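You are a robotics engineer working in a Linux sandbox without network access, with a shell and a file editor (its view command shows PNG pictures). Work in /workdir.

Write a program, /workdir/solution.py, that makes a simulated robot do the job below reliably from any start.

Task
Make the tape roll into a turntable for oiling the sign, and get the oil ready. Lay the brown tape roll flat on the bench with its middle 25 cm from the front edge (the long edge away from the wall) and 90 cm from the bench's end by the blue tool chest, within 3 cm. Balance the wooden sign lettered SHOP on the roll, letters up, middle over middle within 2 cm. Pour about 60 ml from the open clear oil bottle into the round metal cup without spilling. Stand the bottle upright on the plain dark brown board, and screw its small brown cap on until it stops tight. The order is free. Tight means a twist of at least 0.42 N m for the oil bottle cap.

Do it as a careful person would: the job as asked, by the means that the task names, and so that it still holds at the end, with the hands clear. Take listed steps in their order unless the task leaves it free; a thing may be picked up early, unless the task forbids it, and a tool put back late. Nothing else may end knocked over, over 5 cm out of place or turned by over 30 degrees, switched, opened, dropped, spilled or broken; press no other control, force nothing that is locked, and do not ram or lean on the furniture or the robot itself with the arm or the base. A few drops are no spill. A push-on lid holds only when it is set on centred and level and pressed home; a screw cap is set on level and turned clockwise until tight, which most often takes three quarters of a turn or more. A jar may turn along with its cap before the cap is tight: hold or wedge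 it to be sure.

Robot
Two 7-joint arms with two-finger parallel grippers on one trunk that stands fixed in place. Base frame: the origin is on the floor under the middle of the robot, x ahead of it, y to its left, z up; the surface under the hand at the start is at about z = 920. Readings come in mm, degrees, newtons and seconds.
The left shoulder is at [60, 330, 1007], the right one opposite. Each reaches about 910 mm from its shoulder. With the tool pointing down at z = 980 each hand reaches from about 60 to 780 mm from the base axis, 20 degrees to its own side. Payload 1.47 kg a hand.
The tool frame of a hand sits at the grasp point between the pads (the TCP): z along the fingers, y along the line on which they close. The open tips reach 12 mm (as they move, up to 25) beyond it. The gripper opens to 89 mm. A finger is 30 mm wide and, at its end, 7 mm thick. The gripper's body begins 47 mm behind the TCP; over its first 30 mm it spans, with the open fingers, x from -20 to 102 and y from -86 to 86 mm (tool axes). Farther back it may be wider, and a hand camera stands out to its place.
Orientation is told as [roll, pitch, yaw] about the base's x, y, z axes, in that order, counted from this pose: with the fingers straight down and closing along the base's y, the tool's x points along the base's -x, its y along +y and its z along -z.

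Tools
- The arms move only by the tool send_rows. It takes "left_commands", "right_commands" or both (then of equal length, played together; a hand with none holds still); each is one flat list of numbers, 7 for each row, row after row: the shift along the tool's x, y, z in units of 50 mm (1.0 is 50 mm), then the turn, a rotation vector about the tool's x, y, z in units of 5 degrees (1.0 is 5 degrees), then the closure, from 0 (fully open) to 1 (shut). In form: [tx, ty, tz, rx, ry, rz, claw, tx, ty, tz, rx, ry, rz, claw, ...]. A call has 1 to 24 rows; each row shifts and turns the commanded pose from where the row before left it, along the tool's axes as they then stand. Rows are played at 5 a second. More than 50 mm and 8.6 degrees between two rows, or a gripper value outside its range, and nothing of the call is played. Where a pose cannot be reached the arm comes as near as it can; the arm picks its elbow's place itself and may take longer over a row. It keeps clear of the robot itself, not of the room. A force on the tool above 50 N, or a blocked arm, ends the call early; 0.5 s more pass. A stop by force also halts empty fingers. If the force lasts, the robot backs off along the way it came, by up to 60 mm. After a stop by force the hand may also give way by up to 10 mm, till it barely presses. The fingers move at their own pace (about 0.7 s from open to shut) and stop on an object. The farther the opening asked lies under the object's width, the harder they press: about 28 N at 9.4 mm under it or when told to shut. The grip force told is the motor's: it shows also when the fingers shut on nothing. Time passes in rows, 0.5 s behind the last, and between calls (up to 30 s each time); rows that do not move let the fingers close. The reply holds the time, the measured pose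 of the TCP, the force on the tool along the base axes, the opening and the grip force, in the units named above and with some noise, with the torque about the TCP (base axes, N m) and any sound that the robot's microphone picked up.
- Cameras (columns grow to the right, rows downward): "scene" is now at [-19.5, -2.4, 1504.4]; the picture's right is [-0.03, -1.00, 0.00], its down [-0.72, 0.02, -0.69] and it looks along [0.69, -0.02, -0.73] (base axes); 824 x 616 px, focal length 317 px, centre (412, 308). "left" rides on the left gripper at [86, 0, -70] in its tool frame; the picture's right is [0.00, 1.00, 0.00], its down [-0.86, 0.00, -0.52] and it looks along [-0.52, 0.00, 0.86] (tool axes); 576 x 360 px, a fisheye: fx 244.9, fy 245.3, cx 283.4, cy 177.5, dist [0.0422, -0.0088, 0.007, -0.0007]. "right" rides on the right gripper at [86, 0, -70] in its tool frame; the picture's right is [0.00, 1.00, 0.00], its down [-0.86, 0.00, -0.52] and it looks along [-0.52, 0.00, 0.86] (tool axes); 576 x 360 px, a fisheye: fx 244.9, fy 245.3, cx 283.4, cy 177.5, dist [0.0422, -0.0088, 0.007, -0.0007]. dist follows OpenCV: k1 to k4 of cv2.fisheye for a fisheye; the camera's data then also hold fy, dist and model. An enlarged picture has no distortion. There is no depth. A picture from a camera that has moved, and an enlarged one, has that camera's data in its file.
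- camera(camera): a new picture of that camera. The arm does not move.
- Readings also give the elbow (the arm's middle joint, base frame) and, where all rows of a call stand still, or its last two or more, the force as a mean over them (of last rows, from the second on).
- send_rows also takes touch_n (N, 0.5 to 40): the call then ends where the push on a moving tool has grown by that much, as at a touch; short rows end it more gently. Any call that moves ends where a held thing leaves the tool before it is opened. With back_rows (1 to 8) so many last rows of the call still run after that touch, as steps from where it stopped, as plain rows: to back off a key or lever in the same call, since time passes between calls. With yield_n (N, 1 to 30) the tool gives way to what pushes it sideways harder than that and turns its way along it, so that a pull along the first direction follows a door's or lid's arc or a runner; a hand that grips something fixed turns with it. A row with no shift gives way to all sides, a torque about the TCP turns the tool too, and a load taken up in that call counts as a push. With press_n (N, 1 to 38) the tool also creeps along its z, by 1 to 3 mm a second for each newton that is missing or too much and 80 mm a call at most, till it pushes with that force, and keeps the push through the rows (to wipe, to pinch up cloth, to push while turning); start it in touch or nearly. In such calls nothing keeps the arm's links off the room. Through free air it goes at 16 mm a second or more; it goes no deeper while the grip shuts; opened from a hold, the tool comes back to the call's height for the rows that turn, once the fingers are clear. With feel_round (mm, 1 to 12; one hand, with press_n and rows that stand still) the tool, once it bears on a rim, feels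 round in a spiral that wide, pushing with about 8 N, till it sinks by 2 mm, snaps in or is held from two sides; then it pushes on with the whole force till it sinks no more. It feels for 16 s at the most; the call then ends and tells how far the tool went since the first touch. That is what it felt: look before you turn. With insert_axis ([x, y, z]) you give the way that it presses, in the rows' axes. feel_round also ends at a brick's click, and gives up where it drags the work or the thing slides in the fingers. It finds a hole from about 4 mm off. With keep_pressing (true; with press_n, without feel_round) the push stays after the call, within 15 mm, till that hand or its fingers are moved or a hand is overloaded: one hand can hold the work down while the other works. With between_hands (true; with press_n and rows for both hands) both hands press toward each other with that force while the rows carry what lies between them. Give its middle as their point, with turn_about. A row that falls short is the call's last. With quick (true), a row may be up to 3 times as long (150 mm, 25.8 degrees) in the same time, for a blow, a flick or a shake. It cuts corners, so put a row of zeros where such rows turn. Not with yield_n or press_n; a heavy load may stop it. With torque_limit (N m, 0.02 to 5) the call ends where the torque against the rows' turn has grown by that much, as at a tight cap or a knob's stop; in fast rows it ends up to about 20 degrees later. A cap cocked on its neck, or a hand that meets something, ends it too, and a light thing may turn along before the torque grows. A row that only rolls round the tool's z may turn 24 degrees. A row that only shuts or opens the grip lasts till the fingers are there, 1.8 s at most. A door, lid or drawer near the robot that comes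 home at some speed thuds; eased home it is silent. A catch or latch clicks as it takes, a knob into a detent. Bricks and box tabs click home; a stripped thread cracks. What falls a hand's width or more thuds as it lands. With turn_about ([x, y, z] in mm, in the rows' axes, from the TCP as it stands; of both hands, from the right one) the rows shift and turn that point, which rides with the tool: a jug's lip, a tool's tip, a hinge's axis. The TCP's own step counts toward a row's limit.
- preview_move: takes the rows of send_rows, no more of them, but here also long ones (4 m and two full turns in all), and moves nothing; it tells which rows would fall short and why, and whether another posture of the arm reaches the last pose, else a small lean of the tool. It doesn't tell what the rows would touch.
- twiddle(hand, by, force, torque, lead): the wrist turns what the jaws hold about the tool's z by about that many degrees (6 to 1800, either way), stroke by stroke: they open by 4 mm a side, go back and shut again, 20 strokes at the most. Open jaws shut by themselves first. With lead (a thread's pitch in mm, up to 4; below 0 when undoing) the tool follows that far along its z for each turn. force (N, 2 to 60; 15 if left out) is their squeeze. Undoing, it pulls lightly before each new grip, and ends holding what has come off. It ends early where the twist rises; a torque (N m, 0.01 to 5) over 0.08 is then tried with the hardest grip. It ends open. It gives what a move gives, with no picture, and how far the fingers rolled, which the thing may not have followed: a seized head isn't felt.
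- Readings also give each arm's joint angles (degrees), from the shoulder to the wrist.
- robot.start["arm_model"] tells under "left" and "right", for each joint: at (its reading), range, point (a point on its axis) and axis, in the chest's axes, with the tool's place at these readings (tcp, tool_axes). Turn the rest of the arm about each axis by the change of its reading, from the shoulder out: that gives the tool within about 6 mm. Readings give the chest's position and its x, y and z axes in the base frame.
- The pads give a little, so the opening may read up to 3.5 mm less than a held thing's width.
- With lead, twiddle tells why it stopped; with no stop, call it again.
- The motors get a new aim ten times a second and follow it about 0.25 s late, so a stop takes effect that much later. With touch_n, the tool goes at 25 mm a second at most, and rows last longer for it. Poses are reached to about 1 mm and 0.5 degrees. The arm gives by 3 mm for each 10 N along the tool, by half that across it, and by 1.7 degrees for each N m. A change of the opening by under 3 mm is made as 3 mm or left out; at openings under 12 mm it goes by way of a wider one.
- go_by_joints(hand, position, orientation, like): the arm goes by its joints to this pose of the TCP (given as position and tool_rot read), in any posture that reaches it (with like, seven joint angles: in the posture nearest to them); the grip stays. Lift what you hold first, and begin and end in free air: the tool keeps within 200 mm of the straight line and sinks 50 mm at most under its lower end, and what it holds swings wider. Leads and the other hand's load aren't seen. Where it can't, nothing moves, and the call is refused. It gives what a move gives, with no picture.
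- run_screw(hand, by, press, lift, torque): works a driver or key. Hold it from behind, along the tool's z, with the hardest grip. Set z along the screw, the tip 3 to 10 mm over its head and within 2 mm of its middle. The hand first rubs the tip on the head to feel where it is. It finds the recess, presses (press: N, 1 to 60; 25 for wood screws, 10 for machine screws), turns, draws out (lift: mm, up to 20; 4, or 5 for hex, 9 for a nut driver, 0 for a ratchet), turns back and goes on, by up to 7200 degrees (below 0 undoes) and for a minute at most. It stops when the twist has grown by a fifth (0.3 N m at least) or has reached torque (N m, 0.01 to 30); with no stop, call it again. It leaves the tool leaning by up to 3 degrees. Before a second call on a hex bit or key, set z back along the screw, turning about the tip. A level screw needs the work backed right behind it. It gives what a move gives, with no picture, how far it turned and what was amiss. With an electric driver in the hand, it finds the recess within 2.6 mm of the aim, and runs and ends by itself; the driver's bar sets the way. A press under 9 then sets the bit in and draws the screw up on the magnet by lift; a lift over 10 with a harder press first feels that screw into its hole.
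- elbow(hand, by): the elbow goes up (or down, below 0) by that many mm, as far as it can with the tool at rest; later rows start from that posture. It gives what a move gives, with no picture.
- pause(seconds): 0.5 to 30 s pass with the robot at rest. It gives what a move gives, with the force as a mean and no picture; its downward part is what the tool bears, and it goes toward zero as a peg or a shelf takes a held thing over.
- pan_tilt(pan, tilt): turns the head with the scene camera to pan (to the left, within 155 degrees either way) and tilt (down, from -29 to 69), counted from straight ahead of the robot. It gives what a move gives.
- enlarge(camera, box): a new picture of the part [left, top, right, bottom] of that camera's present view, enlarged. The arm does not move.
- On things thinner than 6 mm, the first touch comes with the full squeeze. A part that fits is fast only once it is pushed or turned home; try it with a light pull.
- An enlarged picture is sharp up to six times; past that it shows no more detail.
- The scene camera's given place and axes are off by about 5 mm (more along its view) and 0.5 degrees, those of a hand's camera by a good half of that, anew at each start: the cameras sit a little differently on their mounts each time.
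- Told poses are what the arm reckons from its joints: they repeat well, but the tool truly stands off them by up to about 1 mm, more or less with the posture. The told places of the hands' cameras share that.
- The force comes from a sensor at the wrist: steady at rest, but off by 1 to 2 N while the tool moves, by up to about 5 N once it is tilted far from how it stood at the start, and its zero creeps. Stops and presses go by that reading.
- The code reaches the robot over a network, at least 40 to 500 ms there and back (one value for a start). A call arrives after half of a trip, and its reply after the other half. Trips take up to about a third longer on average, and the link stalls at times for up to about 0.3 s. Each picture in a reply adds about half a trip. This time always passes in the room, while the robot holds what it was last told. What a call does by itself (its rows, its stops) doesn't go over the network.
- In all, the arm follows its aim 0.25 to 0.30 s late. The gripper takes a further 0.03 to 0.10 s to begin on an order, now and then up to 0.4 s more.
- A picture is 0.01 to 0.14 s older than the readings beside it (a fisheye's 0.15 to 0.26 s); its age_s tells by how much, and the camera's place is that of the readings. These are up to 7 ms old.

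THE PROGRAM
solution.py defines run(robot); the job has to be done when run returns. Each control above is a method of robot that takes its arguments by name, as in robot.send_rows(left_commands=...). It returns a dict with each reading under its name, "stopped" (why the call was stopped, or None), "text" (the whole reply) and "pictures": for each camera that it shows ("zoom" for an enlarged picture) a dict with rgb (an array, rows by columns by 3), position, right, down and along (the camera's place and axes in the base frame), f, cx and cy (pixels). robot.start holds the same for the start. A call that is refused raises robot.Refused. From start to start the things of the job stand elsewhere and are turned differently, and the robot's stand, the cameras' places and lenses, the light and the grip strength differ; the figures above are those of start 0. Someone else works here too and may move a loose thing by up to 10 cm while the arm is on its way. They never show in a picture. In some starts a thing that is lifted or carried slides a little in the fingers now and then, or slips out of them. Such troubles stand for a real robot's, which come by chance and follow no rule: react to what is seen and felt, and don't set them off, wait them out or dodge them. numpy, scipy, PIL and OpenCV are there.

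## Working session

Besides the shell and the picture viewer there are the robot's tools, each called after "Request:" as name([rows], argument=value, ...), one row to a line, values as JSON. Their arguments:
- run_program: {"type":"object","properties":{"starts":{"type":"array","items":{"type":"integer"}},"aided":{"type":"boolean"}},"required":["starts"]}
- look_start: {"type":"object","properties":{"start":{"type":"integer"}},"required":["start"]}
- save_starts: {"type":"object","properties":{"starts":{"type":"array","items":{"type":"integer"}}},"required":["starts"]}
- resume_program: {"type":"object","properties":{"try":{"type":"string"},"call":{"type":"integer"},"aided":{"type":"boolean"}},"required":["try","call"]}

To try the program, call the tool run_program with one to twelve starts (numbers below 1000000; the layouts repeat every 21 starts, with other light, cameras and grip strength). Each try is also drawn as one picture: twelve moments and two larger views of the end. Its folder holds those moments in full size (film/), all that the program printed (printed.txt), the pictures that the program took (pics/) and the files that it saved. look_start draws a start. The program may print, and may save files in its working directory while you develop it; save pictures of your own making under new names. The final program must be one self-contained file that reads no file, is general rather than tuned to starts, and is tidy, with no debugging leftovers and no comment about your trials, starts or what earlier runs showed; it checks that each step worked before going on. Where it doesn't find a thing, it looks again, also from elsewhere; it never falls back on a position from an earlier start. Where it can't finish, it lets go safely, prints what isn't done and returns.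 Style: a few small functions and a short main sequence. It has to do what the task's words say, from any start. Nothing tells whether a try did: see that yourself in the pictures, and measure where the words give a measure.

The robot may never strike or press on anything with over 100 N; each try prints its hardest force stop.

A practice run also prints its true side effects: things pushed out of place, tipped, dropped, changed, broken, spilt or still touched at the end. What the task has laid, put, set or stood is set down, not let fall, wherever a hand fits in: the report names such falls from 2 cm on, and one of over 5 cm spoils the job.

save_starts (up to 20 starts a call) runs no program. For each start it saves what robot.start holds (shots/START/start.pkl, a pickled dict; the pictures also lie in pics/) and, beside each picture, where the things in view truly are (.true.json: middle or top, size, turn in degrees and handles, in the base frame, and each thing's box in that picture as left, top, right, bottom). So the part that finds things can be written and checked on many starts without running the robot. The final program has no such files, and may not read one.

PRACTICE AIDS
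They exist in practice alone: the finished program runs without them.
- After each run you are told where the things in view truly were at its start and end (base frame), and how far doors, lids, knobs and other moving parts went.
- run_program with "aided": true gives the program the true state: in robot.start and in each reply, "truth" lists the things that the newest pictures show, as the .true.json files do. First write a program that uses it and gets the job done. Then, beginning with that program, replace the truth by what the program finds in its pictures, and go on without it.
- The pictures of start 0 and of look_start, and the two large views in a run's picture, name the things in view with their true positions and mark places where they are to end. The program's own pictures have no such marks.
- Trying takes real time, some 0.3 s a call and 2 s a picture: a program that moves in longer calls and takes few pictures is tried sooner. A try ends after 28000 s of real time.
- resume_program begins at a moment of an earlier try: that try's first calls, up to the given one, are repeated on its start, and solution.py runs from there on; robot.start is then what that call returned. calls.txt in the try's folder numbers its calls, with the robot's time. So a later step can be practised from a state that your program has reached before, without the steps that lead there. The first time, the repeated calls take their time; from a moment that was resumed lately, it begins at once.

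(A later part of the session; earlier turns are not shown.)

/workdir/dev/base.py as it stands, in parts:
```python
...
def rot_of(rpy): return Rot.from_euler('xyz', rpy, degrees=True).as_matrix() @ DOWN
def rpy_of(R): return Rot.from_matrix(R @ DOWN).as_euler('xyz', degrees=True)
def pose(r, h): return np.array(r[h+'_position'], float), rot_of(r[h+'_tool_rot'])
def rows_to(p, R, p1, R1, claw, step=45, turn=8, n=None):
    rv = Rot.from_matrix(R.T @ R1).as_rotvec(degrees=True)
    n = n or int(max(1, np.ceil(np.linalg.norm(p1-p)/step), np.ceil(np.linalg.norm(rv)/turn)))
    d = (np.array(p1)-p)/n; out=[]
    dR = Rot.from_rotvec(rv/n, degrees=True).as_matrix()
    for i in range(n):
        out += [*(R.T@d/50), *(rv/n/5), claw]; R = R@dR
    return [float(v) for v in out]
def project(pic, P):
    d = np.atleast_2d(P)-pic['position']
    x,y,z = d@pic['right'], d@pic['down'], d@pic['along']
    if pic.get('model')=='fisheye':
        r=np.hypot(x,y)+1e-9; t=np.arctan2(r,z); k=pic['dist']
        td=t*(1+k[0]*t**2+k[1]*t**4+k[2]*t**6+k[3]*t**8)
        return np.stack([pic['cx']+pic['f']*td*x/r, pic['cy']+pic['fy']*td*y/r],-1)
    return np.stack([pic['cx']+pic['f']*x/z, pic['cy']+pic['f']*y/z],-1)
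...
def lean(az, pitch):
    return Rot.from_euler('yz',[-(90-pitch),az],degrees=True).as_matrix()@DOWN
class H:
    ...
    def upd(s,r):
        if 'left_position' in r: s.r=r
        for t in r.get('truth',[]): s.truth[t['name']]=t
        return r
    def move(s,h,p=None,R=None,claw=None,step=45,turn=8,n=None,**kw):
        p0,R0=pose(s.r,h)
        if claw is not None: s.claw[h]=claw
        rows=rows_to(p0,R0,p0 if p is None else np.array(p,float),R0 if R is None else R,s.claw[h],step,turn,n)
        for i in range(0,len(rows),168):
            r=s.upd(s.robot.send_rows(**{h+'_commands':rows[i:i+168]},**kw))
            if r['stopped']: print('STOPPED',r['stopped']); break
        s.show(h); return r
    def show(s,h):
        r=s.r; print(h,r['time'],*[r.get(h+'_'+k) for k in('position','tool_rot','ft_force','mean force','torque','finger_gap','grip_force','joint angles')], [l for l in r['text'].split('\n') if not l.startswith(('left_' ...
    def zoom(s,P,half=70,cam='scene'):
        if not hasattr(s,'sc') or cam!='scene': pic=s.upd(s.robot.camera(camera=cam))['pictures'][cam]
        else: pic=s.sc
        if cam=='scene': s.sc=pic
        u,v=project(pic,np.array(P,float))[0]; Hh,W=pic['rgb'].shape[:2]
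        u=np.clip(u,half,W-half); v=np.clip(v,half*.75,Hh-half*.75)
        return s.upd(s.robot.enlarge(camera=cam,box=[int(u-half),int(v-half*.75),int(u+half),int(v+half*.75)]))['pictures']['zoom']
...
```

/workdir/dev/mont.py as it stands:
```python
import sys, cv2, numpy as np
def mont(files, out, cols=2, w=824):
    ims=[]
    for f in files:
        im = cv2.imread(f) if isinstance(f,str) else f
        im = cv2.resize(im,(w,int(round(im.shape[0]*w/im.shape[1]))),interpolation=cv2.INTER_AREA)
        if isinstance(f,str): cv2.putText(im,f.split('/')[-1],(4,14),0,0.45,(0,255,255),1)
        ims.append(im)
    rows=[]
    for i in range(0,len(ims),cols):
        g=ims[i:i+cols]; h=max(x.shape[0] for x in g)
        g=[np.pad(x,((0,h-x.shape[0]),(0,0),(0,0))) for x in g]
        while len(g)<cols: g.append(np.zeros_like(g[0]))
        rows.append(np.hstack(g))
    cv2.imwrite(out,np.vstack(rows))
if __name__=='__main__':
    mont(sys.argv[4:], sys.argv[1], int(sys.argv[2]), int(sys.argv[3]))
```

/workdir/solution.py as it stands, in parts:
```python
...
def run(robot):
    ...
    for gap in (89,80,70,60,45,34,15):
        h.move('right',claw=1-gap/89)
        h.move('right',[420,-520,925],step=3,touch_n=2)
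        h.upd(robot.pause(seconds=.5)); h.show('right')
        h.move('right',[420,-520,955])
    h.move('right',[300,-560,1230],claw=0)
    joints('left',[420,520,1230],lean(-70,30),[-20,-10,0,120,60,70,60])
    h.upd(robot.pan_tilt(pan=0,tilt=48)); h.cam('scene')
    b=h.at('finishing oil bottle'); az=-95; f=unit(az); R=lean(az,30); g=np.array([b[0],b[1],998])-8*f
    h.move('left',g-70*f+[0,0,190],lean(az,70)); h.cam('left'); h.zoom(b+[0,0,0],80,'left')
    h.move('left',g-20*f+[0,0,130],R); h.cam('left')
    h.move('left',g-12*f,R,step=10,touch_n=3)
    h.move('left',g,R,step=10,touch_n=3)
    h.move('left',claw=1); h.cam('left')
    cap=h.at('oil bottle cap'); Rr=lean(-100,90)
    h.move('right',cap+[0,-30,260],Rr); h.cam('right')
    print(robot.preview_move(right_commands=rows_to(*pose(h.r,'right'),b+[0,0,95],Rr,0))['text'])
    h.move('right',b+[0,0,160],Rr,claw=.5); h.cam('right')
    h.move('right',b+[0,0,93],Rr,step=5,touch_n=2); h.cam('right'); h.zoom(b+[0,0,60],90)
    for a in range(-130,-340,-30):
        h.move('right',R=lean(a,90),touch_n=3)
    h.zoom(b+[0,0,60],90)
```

View /workdir/pics/a.png

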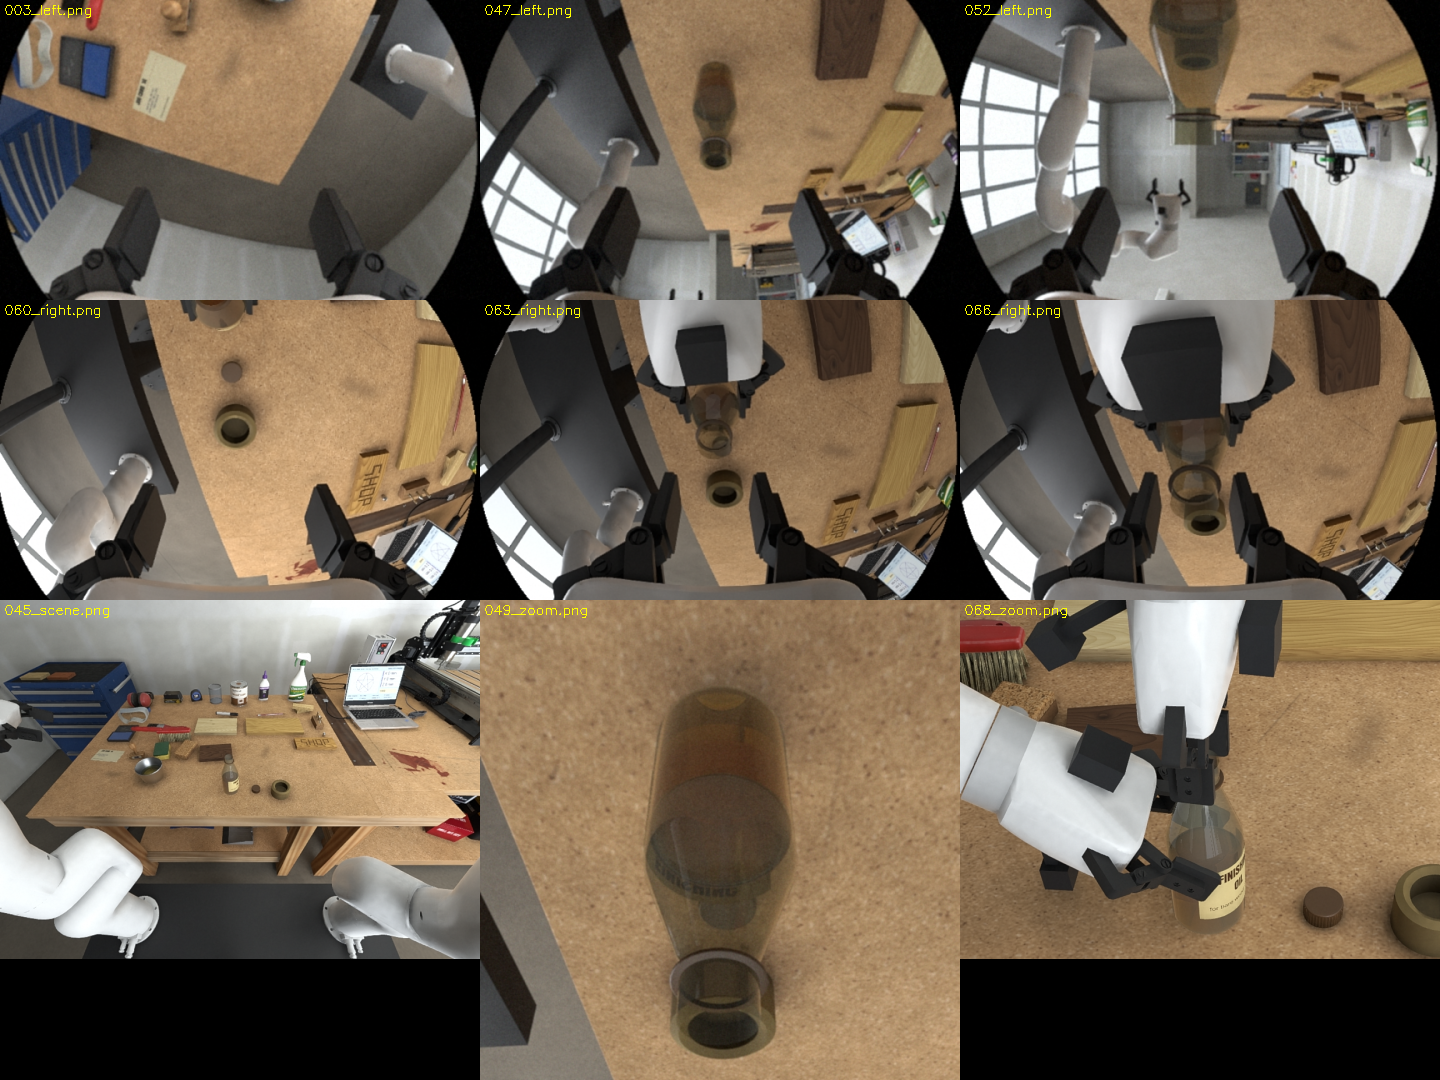

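```bash
cd /workdir; cat > dev/aided.py <<'EOF'
from collections import namedtuple
BENCH=920.
UP=np.array([0,0,1.])
SH={'left':np.array([60,330,0.]),'right':np.array([60,-330,0.])}
NAMES={'tape':'tape roll','sign':'engraved shop sign','bottle':'finishing oil bottle','cup':'oil cup','board':'walnut blank','cap':'oil bottle cap'}
def unit(az): return np.array([np.cos(np.radians(az)),np.sin(np.radians(az)),0])
def polar(hand,p):
    d=(p-SH[hand])[:2]; return np.linalg.norm(d), np.degrees(np.arctan2(d[1],d[0]))
class Log:
    def __init__(s,robot): s.robot=robot; s.start=robot.start; s.truth={}; s.n=0; s.note(robot.start,'start',{}); s.data=[]
    def note(s,r,name,kw):
        for t in r.get('truth',[]):
            o=s.truth.get(t['name'])
            if o and 'centre' in t and name!='start' and np.linalg.norm(np.subtract(o['centre'],t['centre']))>2.5 and t['name'] not in getattr(s,'busy',()): print('   MOVED',t['name'],o['centre'],'->',t['centre'],t.get('yaw'),t.get('tilt'),'call',s.n,r.get('left_position'),r.get('right_position'))
            s.truth[t['name']]=t
        extra=[l for l in r['text'].split('\n') if not l.startswith(('left_','right_','time','chest','head','left joints','right joints','the enl','stops so')) and 'as much as was asked' not in l and 'times; it has' not in l]
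        if extra and name!='preview_move': print('   ',s.n,name,extra)
    def __getattr__(s,name):
        if name in('busy',): raise AttributeError
        def f(**kw):
            s.n+=1; r=getattr(s.robot,name)(**kw); s.note(r,name,kw); return r
        return f
class Arm:
    def __init__(s,robot,hand): s.robot,s.hand,s.claw,s.r=robot,hand,0.,robot.start
    def get(s,k): return np.array(s.r[s.hand+'_'+k],float)
    @property
    def p(s): return s.get('position')
    @property
    def R(s): return rot_of(s.get('tool_rot'))
    def follow(s,poses,step=40,turn=8,**kw):
        rows=[];p,R=s.p,s.R
        for p1,R1 in poses: rows+=rows_to(p,R,p1,R1,s.claw,step,turn); p,R=p1,R1
        for i in range(0,len(rows),168):
            s.r=s.robot.send_rows(**{s.hand+'_commands':rows[i:i+168]},**kw)
            if s.r['stopped']: return False
        return True
    def go(s,p,R=None,**kw): return s.follow([(np.array(p,float),s.R if R is None else R)],**kw)
    def grip(s,gap): s.claw=1-gap/89; s.go(s.p)
    def jump(s,p,R,like): s.r=s.robot.go_by_joints(hand=s.hand,position=[float(v) for v in p],orientation=[float(v) for v in rpy_of(R)],like=[float(v) for v in like])
    def rest(s,t=.5): s.r=s.robot.pause(seconds=t)
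    def show(s,tag,thing=None):
        t=s.robot.truth.get(NAMES.get(thing))
        print(tag,s.robot.n,s.r['time'],*[str(s.r.get(s.hand+'_'+k)).replace(', ',' ') for k in('position','tool_rot','ft_force','torque','finger_gap','grip_force')],np.round(s.get('joint angles')).astype(int),'elb',int(s.get('elbow')[2]),(t['centre'],t['yaw'],t['tilt']) if t else '')
    def look(s,P=None,half=90):
        pic=s.robot.camera(camera=s.hand)['pictures'][s.hand]
        if P is not None: zoom(s.robot,s.hand,pic,P,half)
def zoom(robot,cam,pic,P,half):
    u,v=project(pic,np.array(P,float))[0]; Hh,W=pic['rgb'].shape[:2]
    u=np.clip(u,half,W-half); v=np.clip(v,half*.75,Hh-half*.75)
    return robot.enlarge(camera=cam,box=[int(u-half),int(v-half*.75),int(u+half),int(v+half*.75)])['pictures']['zoom']
def at(robot,n):
    t=robot.truth[NAMES[n]]; return np.array([*t['centre'][:2],BENCH])
def side_az(p,others):
    d,rad=polar('left',p); pref=np.interp(d,[300,500,650,800,850],[105,75,60,42,35]); span=np.interp(d,[500,850],[30,5])
    def score(dl):
        f=unit(rad-dl); return min(min(np.linalg.norm((p-k*f-o)[:2])-r for o,r in others for k in (110,135)),50)-.3*abs(dl-pref)
    return rad-max(np.arange(pref-span,pref+span+1,2.5),key=score)
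def like_side(p): return [-polar('left',p)[1]-25,0,0,120,60,70,60]
def like_top(p,yaw):
    rad=polar('right',p)[1]; return [rad,0,0,90,0,90,(rad-yaw)%360-180]
def kept(tilt):
    z=np.arange(2.25,168,.5); r=np.interp(z,(2,96,149,168),(30,30,13,13)); t=np.radians(tilt)
    c=np.clip((13-(168-z)/np.tan(t))/r,-1,1)
    return (r*r*(np.arccos(c)-c*np.sqrt(1-c*c))).sum()*.5/1000
def run(robot):
    robot=Log(robot); L,Rt=Arm(robot,'left'),Arm(robot,'right')
    PARK_R=np.array([300,-560,1230.]); PARK_L=np.array([420,520,1230.])
    Rt.jump(PARK_R,lean(-100,90),like_top(PARK_R,-100))
    L.jump([520,560,1230],lean(110,90),[-26,10,0,70,0,100,-96]); L.look()
    L.jump(PARK_L,lean(-70,30),like_side(PARK_L))
    robot.pan_tilt(pan=0,tilt=48); sc=robot.camera(camera='scene')['pictures']['scene']
    zoom(robot,'scene',sc,[520,150,920],150); zoom(robot,'scene',sc,[520,-200,920],150)
    zoom(robot,'scene',sc,at(robot,'bottle')+84*UP,68)
    top=robot.truth['bench wing top']['top']; goal=np.array([top[0]-235,top[1]-270,BENCH])
    def others(): return [(at(robot,n),r) for n,r in (('cup',52),('tape',36),('cap',10),('board',60))]
    def take_bottle():
        b=at(robot,'bottle'); az=side_az(b,others()); f=unit(az)
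        p=b-110*f+290*UP; L.jump(p,lean(az,60),like_side(b)); L.look(b+84*UP,110); L.show('look','bottle')
        for _ in range(3):
            b=at(robot,'bottle'); az=side_az(b,others()); f=unit(az)
            L.go(b-60*f+200*UP,lean(az,30)); L.look()
            if np.linalg.norm(at(robot,'bottle')-b)<3: break
        L.go(b-24*f+130*UP,step=20); L.go(b-20*f+78*UP,lean(az,30),touch_n=3); L.look(); L.go(b-8*f+78*UP,lean(az,30),touch_n=3)
        L.grip(0); L.show('grasp','bottle'); robot.busy=[NAMES['bottle']]
        return L.R.T@(b-L.p), L.R.T@UP
    def stand(p,foot,h):
        az=side_az(p,[o for o in others() if np.linalg.norm((o[0]-p)[:2])>5]); R=lean(az,30)
        L.go(p*[1,1,0]+(BENCH+75)*UP-R@foot,R,step=25,turn=5); L.look(); L.show('over','bottle')
        L.go(p+14*UP-R@foot,R,step=15); L.go(p-6*UP-R@foot,R,step=3,touch_n=2); L.rest(); L.look(); L.show('stood','bottle')
        return az
    foot,axis=take_bottle(); L.rest(1); w0=L.get('mean force')[2]
    L.go(L.p+15*UP,step=10); L.rest(1); w=w0-L.get('mean force')[2]; L.look(); L.show('lift','bottle')
    V=(w-.39)/.009; print('weight',w,'V',V)
    L.go(L.p+60*UP,step=20)
    c=at(robot,'cup'); d,rad=polar('left',c); R=lean(rad-np.interp(d,[300,500,650],[90,70,55]),30)
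    def tilted(t):
        a=np.radians(t); T=R@Rot.from_rotvec([0,0,np.arccos((np.cos(a)-.25)/.75)]).as_matrix()
        m=c+UP*max(115,168*np.cos(a)+31*np.sin(a)+np.interp(t,[35,55],[78,55]))-10*(T@axis)*[1,1,0]
        return m-T@(foot+168*axis),T
    L.go(*tilted(0),step=25,turn=5); L.look(); L.show('at cup','bottle')
    ts=np.arange(70,95,.1); t0=ts[np.argmin([abs(kept(t)-V) for t in ts])]
    L.follow([tilted(t) for t in np.linspace(0,t0-3,20)[1:]]); L.show('ready','bottle')
    L.follow([tilted(t) for t in np.linspace(t0-3,t0+8,5)[1:]]); L.show('tilted','bottle'); t1=L.r['time']
    while L.r['time']-t1<6:
        L.rest(.5); print('   pour',L.r['time'],round(np.degrees(np.arccos((L.R@axis)[2])),2),L.get('mean force')[2])
    L.follow([tilted(t) for t in np.linspace(t0+8,0,20)[1:]]); L.rest(); L.look(); L.show('upright','bottle')
    # capping spot
    obst=[(at(robot,n),r) for n,r in (('cup',52),('tape',36),('cap',75),('board',80),('sign',90))]
    spots=[np.array([x,y,BENCH]) for x in range(int(top[0])-485+70,580,10) for y in range(-150,160,10)]
    spots=[s for s in spots if polar('right',s)[0]<570]
    spot=max(spots,key=lambda s:min(min(np.linalg.norm(s-o)-r for o,r in obst),70)-.1*np.linalg.norm(s[:2]-(430,0)))
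    az=stand(spot,foot,0); L.grip(89); robot.busy=[]
    L.go(L.p-20*unit(az),step=15); L.look(); L.go(L.p+130*UP-40*unit(az),step=25)
    zoom(robot,'scene',sc,at(robot,'bottle')+84*UP,68); zoom(robot,'scene',sc,c,68)
    def pick(n,yaw,gap,z):
        p=at(robot,n); h=p+300*UP-unit(yaw)*0
        d,rad=polar('right',p); h-=unit(rad)*max(0,d-520)
        Rt.jump(h,lean(yaw,90),like_top(h,yaw)); Rt.grip(gap); Rt.look(p,100)
        for _ in range(3):
            p=at(robot,n); d,rad=polar('right',p)
            Rt.go(p+(z+50)*UP-unit(rad)*max(0,d-670),lean(yaw,90)); Rt.look()
            if np.linalg.norm(at(robot,n)-p)<3: break
        Rt.go(p+(z+25)*UP,lean(yaw,90),step=20); Rt.go(p+z*UP,lean(yaw,90),touch_n=3,step=5); Rt.grip(0); robot.busy=[NAMES[n]]; Rt.show('grip '+n,n)
        Rt.go(Rt.p+15*UP,step=10); Rt.look(); Rt.show('lift '+n,n)
    cap=at(robot,'cap'); b=at(robot,'bottle')
    yaw=max(np.arange(-190,-20,10.),key=lambda y:min(min(np.linalg.norm((cap+np.array([a*unit(y)+k*unit(y+90) for a,k in ((-90,0),(0,70),(0,-70))])-b)[:,:2],axis=1)),110)-.05*abs(y+90))
    pick('cap',yaw,55,26.5)
    Rt.go(Rt.p*[1,1,0]+UP*1140,step=25); Rt.look(); Rt.show('cap up','cap')
    b=at(robot,'bottle'); f=unit(az)
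    L.go(b-24*f+130*UP,step=20); L.go(b-20*f+78*UP,lean(az,30),touch_n=3); L.go(b-8*f+78*UP,lean(az,30),touch_n=3); L.grip(0); foot=L.R.T@(b-L.p)
    yaw=polar('right',b)[1]-90
    Rt.go(b+220*UP,lean(yaw,90),step=25); Rt.look(b+160*UP,80); b=at(robot,'bottle'); Rt.show('over neck','cap')
    Rt.go(b+200*UP,lean(yaw,90),step=10); Rt.look(); Rt.go(b+170*UP,lean(yaw,90),step=2,touch_n=4); Rt.look(b+160*UP,80); Rt.show('on neck','cap')
    for i in range(3):
        Rt.r=robot.twiddle(hand='right',by=720,force=20,torque=.55,lead=3); Rt.claw=1-Rt.get('finger_gap')/89; Rt.look(); Rt.show('twiddled','cap'); L.r=Rt.r; L.show('holder','bottle')
        if 'tight' in Rt.r['text'] or 'twist' in Rt.r['text']: break
    Rt.grip(60); Rt.go(Rt.p+50*UP,step=25); zoom(robot,'scene',sc,b+120*UP,68)
    Rt.jump(PARK_R,lean(-100,90),like_top(PARK_R,-100))
    robot.busy=[NAMES['bottle'],NAMES['cap']]; L.go(L.p+75*UP,step=20)
    az=stand(at(robot,'board')+18*UP,foot,18); L.grip(89); robot.busy=[]
    L.go(L.p-20*unit(az),step=15); L.go(L.p+150*UP-40*unit(az),step=25); L.jump(PARK_L,lean(-70,30),like_side(PARK_L))
    def put(n,p,yaw,z):
        Rt.go(Rt.p*[1,1,0]+UP*(p[2]+z+30)-unit(0)*10,step=20); Rt.go(p+UP*(z+30),lean(yaw,90),step=25); Rt.look(); Rt.show('over '+n,n)
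        Rt.go(p+UP*(z-6),lean(yaw,90),step=3,touch_n=2); Rt.grip(89); robot.busy=[]; Rt.go(Rt.p+60*UP,step=20); Rt.look(); Rt.show('put '+n,n)
    pick('tape',-0.-20-0,89,28); put('tape',goal,-20,28)
    pick('sign',-90,89,21); put('sign',at(robot,'tape')+35*UP,-90,21)
    Rt.go(Rt.p*[1,1,0]+1200*UP-[80,80,0]); Rt.jump(PARK_R,lean(-100,90),like_top(PARK_R,-100))
    zoom(robot,'scene',sc,[600,-50,920],120)
EOF
cat dev/base.py dev/aided.py > solution.py
```

```text
(no output)
```

Request:
run_program(starts=[3], aided=true)

```text
start 3: the program ran to its end; ended at 207 s after 134 calls; force stops 0; side effects: none; picture: runs/008_start3/film.png
truly, at the start (base frame, mm): tape roll middle [439.0, -153.0, 937.0], turned 90.0 degrees; bench wing top top [820.0, 130.0, 920.0], turned -90.0 degrees; engraved shop sign middle [735.0, -363.0, 929.0], turned -90.0 degrees; finishing oil bottle middle [455.0, 38.0, 1004.0], turned -30.0 degrees; oil cup middle [527.0, 365.0, 950.0], turned 7.0 degrees; walnut blank middle [670.0, 115.0, 929.0], turned -84.0 degrees; oil bottle cap middle [450.0, -60.0, 928.0], turned -90.0 degrees
truly, at the end (base frame, mm): tape roll middle [585.0, -140.0, 937.0], turned 94.0 degrees; bench wing top top [820.0, 130.0, 920.0], turned -90.0 degrees; engraved shop sign middle [585.0, -140.0, 964.0], turned -90.0 degrees; finishing oil bottle middle [670.0, 119.0, 1022.0], turned -5.0 degrees; oil cup middle [527.0, 365.0, 950.0], turned 7.0 degrees; walnut blank middle [670.0, 115.0, 929.0], turned -84.0 degrees; rubber stamp middle [650.0, 475.0, 959.0], turned -78.0 degrees; job card middle [660.0, 620.0, 920.0], turned -97.0 degrees; sponge middle [675.0, 365.0, 936.0]
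.0, -375.0, 947.0] -105.0 0 call 119 None None
   MOVED pine offcut [1070.0, -375.0, 947.0] -> [1070.0, -375.0, 929.0] -70.0 0 call 119 None None
    119 camera ['taken']
   MOVED pine offcut [1070.0, -375.0, 929.0] -> [1070.0, -375.0, 947.0] -105.0 0 call 120 [420.0, 520.1, 1230.2] [734.7, -362.8, 963.3]
   MOVED pine offcut [1070.0, -375.0, 947.0] -> [1070.0, -375.0, 929.0] -70.0 0 call 120 [420.0, 520.1, 1230.2] [734.7, -362.8, 963.3]
   MOVED pine offcut [1070.0, -375.0, 929.0] -> [1070.0, -375.0, 947.0] -105.0 0 call 121 [420.0, 520.1, 1230.2] [735.4, -363.0, 940.5]
   MOVED pine offcut [1070.0, -375.0, 947.0] -> [1070.0, -375.0, 929.0] -70.0 0 call 121 [420.0, 520.1, 1230.2] [735.4, -363.0, 940.5]
   MOVED pine offcut [1070.0, -375.0, 929.0] -> [1070.0, -375.0, 947.0] -105.0 0 call 122 [420.0, 520.1, 1230.2] [735.4, -363.0, 940.6]
   MOVED pine offcut [1070.0, -375.0, 947.0] -> [1070.0, -375.0, 929.0] -70.0 0 call 122 [420.0, 520.1, 1230.2] [735.4, -363.0, 940.6]
grip sign 122 191.3 [735.4 -363.0 940.6] [0.3 0.1 -89.8] [-0.7 -0.2 0.7] [-0.11 0.07 -0.07] 75.2 28.4 [ -4  46   2  54  -1  80 -92] elb 1171 ([736.0, -363.0, 929.0], -90.0, 0)
   MOVED pine offcut [1070.0, -375.0, 929.0] -> [1070.0, -375.0, 947.0] -105.0 0 call 123 [420.0, 520.1, 1230.2] [735.8, -363.1, 955.4]
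   MOVED pine offcut [1070.0, -375.0, 947.0] -> [1070.0, -375.0, 929.0] -70.0 0 call 123 [420.0, 520.1, 1230.2] [735.8, -363.1, 955.4]
   MOVED pine offcut [1070.0, -375.0, 929.0] -> [1070.0, -375.0, 947.0] -105.0 0 call 124 None None
   MOVED pine offcut [1070.0, -375.0, 947.0] -> [1070.0, -375.0, 929.0] -70.0 0 call 124 None None
    124 camera ['taken']
lift sign 124 192.5 [735.8 -363.1 955.4] [0.3 0.1 -89.8] [0.4 0.0 -2.1] [0.0 0.07 -0.02] 75.2 27.5 [ -4  47   2  51  -1  82 -92] elb 1169 ([736.0, -363.0, 943.0], -90.0, 0)
   MOVED pine offcut [1070.0, -375.0, 929.0] -> [1070.0, -375.0, 947.0] -105.0 0 call 125 [420.0, 520.0, 1230.2] [725.4, -363.3, 1005.6]
   MOVED pine offcut [1070.0, -375.0, 947.0] -> [1070.0, -375.0, 929.0] -70.0 0 call 125 [420.0, 520.0, 1230.2] [725.4, -363.3, 1005.6]
    127 camera ['taken']
over sign 127 197.0 [585.6 -140.5 1005.6] [0.1 -0.1 -90.0] [0.4 -0.2 -1.3] [0.0 0.07 -0.01] 75.2 28.0 [ 12  16   9  90  -3  74 -68] elb 1274 ([586.0, -140.0, 994.0], -90.0, 0)
    131 camera ['taken']
put sign 131 202.6 [584.8 -140.0 1035.4] [0.0 0.0 -90.0] [0.1 0.0 -0.1] [0.01 0.02 -0.01] 88.5 0.0 [ 12  16   9  86  -3  79 -68] elb 1273 ([585.0, -140.0, 964.0], -90.0, 0)
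```

```bash
cd /workdir/runs; d=$(ls -d * | tail -1); cat $d/printed.txt | cut -c1-330 | head -45
```

```text
    3 camera ['taken']
    6 camera ['taken']
    11 camera ['taken']
look 12 14.0 [497.9 138.7 1210.1] [0.1 -29.9 -113.1] [0.1 0.0 -0.1] [-0.02 0.04 -0.06] 88.9 0.0 [-12   9  23  71  27 105  84] elb 1288 ([455.0, 38.0, 1004.0], -30.0, 0)
    14 camera ['taken']
    17 camera ['taken']
grasp 19 23.8 [458.3 46.0 997.9] [0.7 -59.9 -113.6] [0.1 -0.1 -0.2] [-0.05 0.06 -0.09] 60.9 28.1 [-11  10  24 116  56  79  56] elb 1288 ([455.0, 38.0, 1004.0], -30.0, 0)
    23 camera ['taken']
lift 23 28.1 [458.5 45.7 1013.0] [0.7 -59.9 -113.6] [-0.1 -0.1 -2.2] [-0.03 0.02 -0.08] 60.9 27.5 [-11   8  24 115  56  80  58] elb 1290 ([455.0, 37.0, 1019.0], -30.0, 0)
weight 2.13 V 193.33333333333331
    26 camera ['taken']
at cup 26 33.1 [523.7 372.9 1077.4] [0.0 -59.8 -68.7] [0.3 -0.5 -2.4] [-0.04 -0.01 -0.07] 60.9 28.0 [-31  -2   0 117  58  86  64] elb 1302 ([527.0, 365.0, 1083.0], 14.0, 0)
ready 27 37.8 [625.2 360.0 1025.0] [60.1 3.0 -160.9] [0.0 -0.5 -2.2] [-0.01 0.02 -0.02] 60.9 27.7 [-28  17   6 102  61  77 -29] elb 1273 ([617.0, 353.0, 1022.0], -80.0, 78)
tilted 28 39.2 [626.2 347.9 1037.8] [58.7 15.5 -168.3] [0.0 -0.4 -2.3] [-0.05 -0.01 -0.04] 60.9 28.0 [-28  15   7 102  61  77 -42] elb 1277 ([618.0, 343.0, 1033.0], -102.0, 89)
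   pour 40.4 88.57 -2.22
   pour 41.6 88.57 -2.08
   pour 42.7 88.57 -2.01
   pour 43.8 88.57 -1.95
   pour 45.0 88.57 -1.91
   pour 46.1 88.57 -1.86
    37 camera ['taken']
upright 37 51.7 [523.1 372.8 1075.2] [0.6 -60.1 -69.6] [-0.3 -0.3 -1.8] [-0.05 -0.04 0.0] 60.9 27.5 [-30  -2  -2 117  59  86  63] elb 1302 ([526.0, 365.0, 1082.0], 14.0, 0)
    39 camera ['taken']
over 39 55.3 [411.6 87.0 1073.3] [-0.5 -59.8 -121.2] [0.3 -0.2 -1.9] [-0.03 0.07 -0.12] 60.9 28.3 [-10   1  16 113  52  98  57] elb 1299 ([407.0, 79.0, 1080.0], -39.0, 1)
    43 camera ['taken']
stood 43 60.4 [410.1 87.4 998.0] [0.2 -60.3 -122.3] [0.0 -0.1 -0.1] [-0.03 -0.01 -0.08] 60.9 27.2 [ -9   6  16 119  51  90  49] elb 1293 ([405.0, 80.0, 1004.0], -39.0, 0)
    46 camera ['taken']
    52 camera ['taken']
    55 camera ['taken']
grip cap 58 76.9 [449.6 -59.5 946.7] [-0.1 0.1 -120.0] [0.1 0.1 -0.1] [-0.01 0.02 -0.01] 33.2 28.3 [ 31   2   4 118   0  60 -25] elb 1298 ([450.0, -60.0, 929.0], -90.0, 1)
    60 camera ['taken']
lift cap 60 77.9 [449.7 -59.6 960.8] [-0.1 0.1 -120.0] [-0.1 -0.2 -0.4] [0.03 -0.01 -0.01] 33.2 27.5 [ 31   1   4 116   0  62 -25] elb 1299 ([450.0, -60.0, 943.0], -90.0, 1)
    62 camera ['taken']
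cap up 62 80.5 [449.2 -59.8 1139.6] [-0.1 0.0 -119.9] [0.0 -0.1 -0.6] [0.0 0.01 0.0] 33.2 27.7 [ 30   1   4  87   0  92 -25] elb 1299 ([449.0, -61.0, 1123.0], -90.0, 1)
    68 camera ['taken']
over neck 69 91.0 [405.4 80.2 1139.5] [-0.2 -0.3 -40.3] [-0.1 -0.2 -0.5] [0.03 -0.01 0.0] 33.2 27.7 [ 41  16  12  69  -3  96 -88] elb 1275 ([406.0, 79.0, 1122.0], -11.0, 1)
    71 camera ['taken']
    73 camera ['taken']
on neck 74 94.9 [405.1 80.3 1113.8] [0.3 0.0 -39.9] [0.2 0.0 0.4] [-0.03 0.03 0.0] 33.2 27.4 [ 40  13  12  77  -3  90 -88] elb 1280 ([406.0, 80.0, 1096.0], -10.0, 1)
   MOVED finishing oil bottle [405.0, 80.0, 1004.0] -> [407.0, 83.0, 1004.0] -46.0 0 call 75 [409.5, 87.2, 998.6] [404.0, 80.9, 1106.4]
    75 twiddle ['fingers rolled: 507.0', 'strokes: 5', 'stopped: the twist at the wrist rose to the torque asked for']
    76 camera ['taken']
twiddled 76 132.9 [404.0 80.9 1106.4] [-0.2 0.7 -137.8] [0.2 -0.1 0.0] [0.0 0.03 -0.01] 50.4 0.0 [38 12 14 79 -3 88 10] elb 1281 ([407.0, 82.0, 1084.0], -171.0, 0)
holder 76 132.9 [409.5 87.2 998.6] [0.3 -59.5 -121.9] [0.5 0.1 -0.1] [-0.01 0.04 -0.11] 59.5 27.3 [ -8   5  16 120  51  89  50] elb 1295 ([407.0, 83.0, 1004.0], -46.0, 0)
    83 camera ['taken']
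```

```bash
cd /workdir/runs/008_start3; grep -v "pine\|taken" printed.txt | sed -n '24,60p' | cut -c1-230; ls pics/*.png | xargs -n1 basename | sed 's/.png//' | tr '\n' ' '; ls -la --time-style=full-iso . pics | sed -n '1,14p;$p'
```

```text
twiddled 76 132.9 [404.0 80.9 1106.4] [-0.2 0.7 -137.8] [0.2 -0.1 0.0] [0.0 0.03 -0.01] 50.4 0.0 [38 12 14 79 -3 88 10] elb 1281 ([407.0, 82.0, 1084.0], -171.0, 0)
holder 76 132.9 [409.5 87.2 998.6] [0.3 -59.5 -121.9] [0.5 0.1 -0.1] [-0.01 0.04 -0.11] 59.5 27.3 [ -8   5  16 120  51  89  50] elb 1295 ([407.0, 83.0, 1004.0], -46.0, 0)
over 83 143.3 [669.1 123.9 1072.6] [0.0 -60.0 -80.3] [0.2 -0.3 -2.0] [-0.07 0.01 -0.08] 59.5 27.8 [-7 21 11 90 61 68 78] elb 1261 ([670.0, 119.0, 1078.0], -5.0, 0)
stood 87 148.1 [669.0 123.8 1016.3] [0.2 -60.0 -80.5] [-0.1 -0.5 -0.3] [-0.03 -0.01 -0.09] 59.5 27.6 [-6 24 11 94 63 64 71] elb 1252 ([670.0, 119.0, 1022.0], -5.0, 0)
   MOVED tape roll [439.0, -153.0, 937.0] -> [424.0, -192.0, 937.0] 93.0 0 call 96 [419.9, 520.1, 1230.2] [439.8, -152.9, 998.5]
   MOVED tape roll [424.0, -192.0, 937.0] -> [415.0, -214.0, 937.0] 94.0 0 call 97 None None
   MOVED tape roll [415.0, -214.0, 937.0] -> [408.0, -233.0, 937.0] 94.0 0 call 98 [420.1, 520.2, 1230.1] [414.8, -212.9, 996.7]
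grip tape 104 169.1 [408.6 -232.8 948.6] [0.0 -0.2 -19.7] [-0.4 -0.3 2.5] [0.0 0.05 0.01] 69.3 27.5 [  23  -20   -7  140   -3   60 -142] elb 1300 ([408.0, -232.0, 937.0], 94.0, 0)
lift tape 106 170.2 [408.5 -232.7 962.6] [0.0 -0.2 -19.7] [0.2 0.2 -0.7] [-0.03 0.03 -0.01] 69.3 27.5 [  23  -21   -7  138   -3   62 -142] elb 1299 ([408.0, -233.0, 952.0], 94.0, 0)
over tape 109 173.8 [586.0 -140.2 979.4] [0.2 -0.1 -20.2] [0.5 0.1 -0.6] [0.0 0.06 0.0] 69.3 28.0 [  24   17   -5   94    2   69 -141] elb 1272 ([585.0, -141.0, 968.0], 94.0, 0)
put tape 113 179.6 [584.3 -139.7 1008.4] [-0.1 0.0 -19.8] [0.1 0.0 -0.4] [0.0 0.01 -0.01] 88.9 0.0 [  23   16   -4   90    1   74 -141] elb 1273 ([585.0, -140.0, 937.0], 94.0, 0)
grip sign 122 191.3 [735.4 -363.0 940.6] [0.3 0.1 -89.8] [-0.7 -0.2 0.7] [-0.11 0.07 -0.07] 75.2 28.4 [ -4  46   2  54  -1  80 -92] elb 1171 ([736.0, -363.0, 929.0], -90.0, 0)
lift sign 124 192.5 [735.8 -363.1 955.4] [0.3 0.1 -89.8] [0.4 0.0 -2.1] [0.0 0.07 -0.02] 75.2 27.5 [ -4  47   2  51  -1  82 -92] elb 1169 ([736.0, -363.0, 943.0], -90.0, 0)
over sign 127 197.0 [585.6 -140.5 1005.6] [0.1 -0.1 -90.0] [0.4 -0.2 -1.3] [0.0 0.07 -0.01] 75.2 28.0 [ 12  16   9  90  -3  74 -68] elb 1274 ([586.0, -140.0, 994.0], -90.0, 0)
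put sign 131 202.6 [584.8 -140.0 1035.4] [0.0 0.0 -90.0] [0.1 0.0 -0.1] [0.01 0.02 -0.01] 88.5 0.0 [ 12  16   9  86  -3  79 -68] elb 1273 ([585.0, -140.0, 964.0], -90.0, 0)
000_left 000_right 000_scene 003_left 008_scene 009_zoom 010_zoom 011_zoom 013_left 014_zoom 017_left 020_left 028_left 031_left 046_left 048_left 053_left 057_left 059_zoom 060_zoom 064_right 065_zoom 067_right 073_right 076_right 083_right 084_zoom 087_right 089_right 090_zoom 093_right 096_zoom 101_left 106_left 114_right 115_zoom 117_right 119_right 121_right 127_right 130_right 135_right 138_right 139_zoom 141_right 147_right 151_right 155_right 158_zoom .:
total 1584
drwxr-xr-x 4 agent agent    4096 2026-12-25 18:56:26.733349974 +0000 .
drwxr-xr-x 7 agent agent    4096 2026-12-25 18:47:35.905324598 +0000 ..
-rw-r--r-- 1 agent agent    2620 1970-01-01 00:00:00.000000000 +0000 calls.txt
drwxr-xr-x 2 agent agent    4096 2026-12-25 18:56:26.673349972 +0000 film
-rw-r--r-- 1 agent agent 1575859 1970-01-01 00:00:00.000000000 +0000 film.png
drwxr-xr-x 2 agent agent    4096 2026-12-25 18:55:53.517524426 +0000 pics
-rw-r--r-- 1 agent agent    7963 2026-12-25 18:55:47.537348101 +0000 printed.txt
-rw-r--r-- 1 agent agent   16099 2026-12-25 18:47:35.914289040 +0000 solution.py

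pics:
total 19096
drwxr-xr-x 2 agent agent   4096 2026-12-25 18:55:53.517524426 +0000 .
-rw-r--r-- 1 agent agent 738041 1970-01-01 00:00:00.000000000 +0000 158_zoom.png
```

View /workdir/runs/008_start3/film.png

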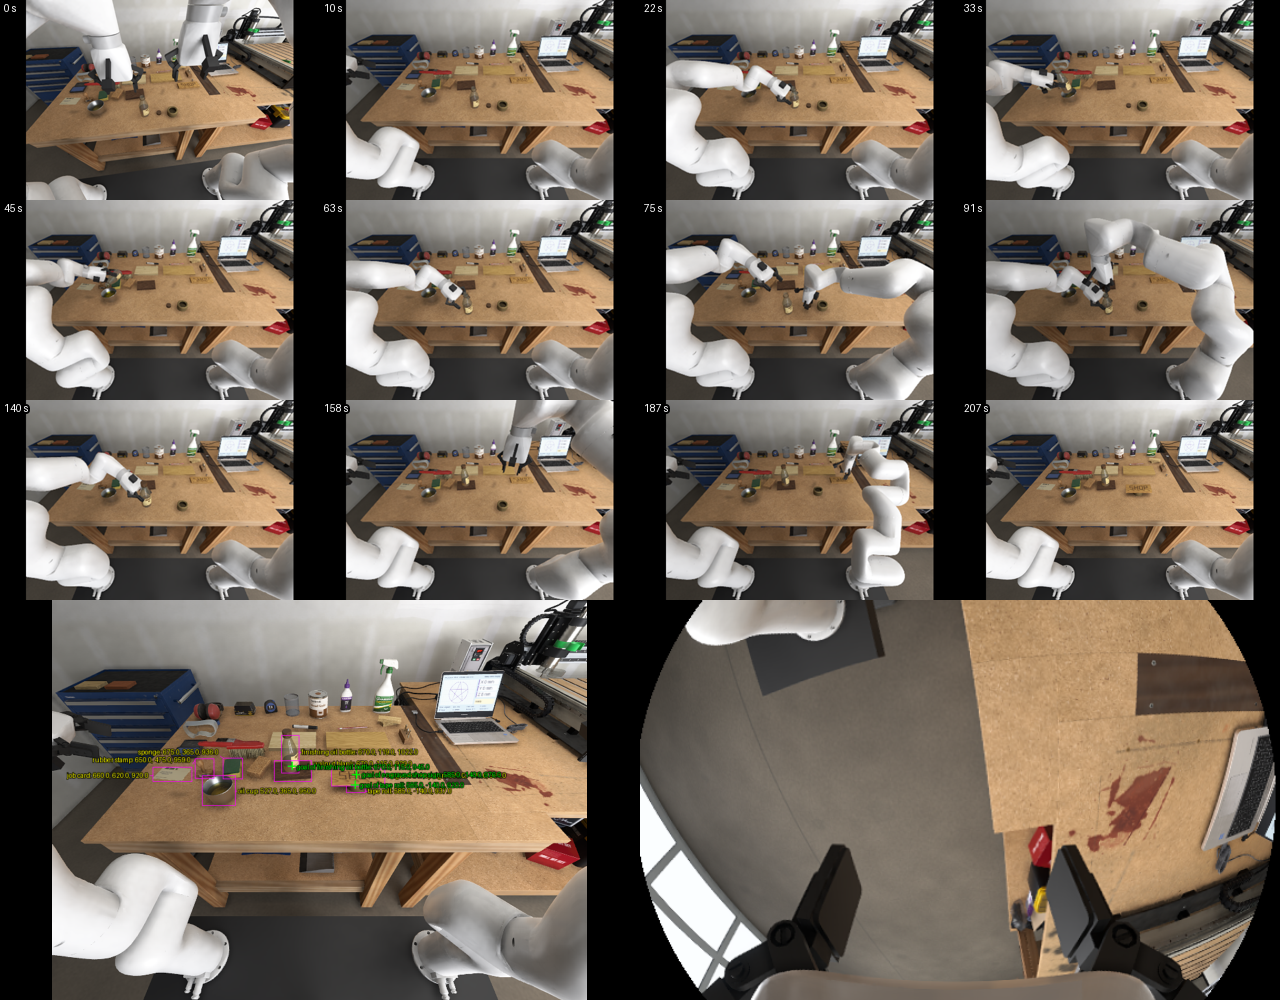

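```bash
cd /workdir/runs/008_start3/pics; python3 /workdir/dev/mont.py /workdir/pics/a.png 4 400 084_zoom.png 090_zoom.png 093_right.png 096_zoom.png 059_zoom.png 060_zoom.png 158_zoom.png 147_right.png
```

```text
(no output)
```

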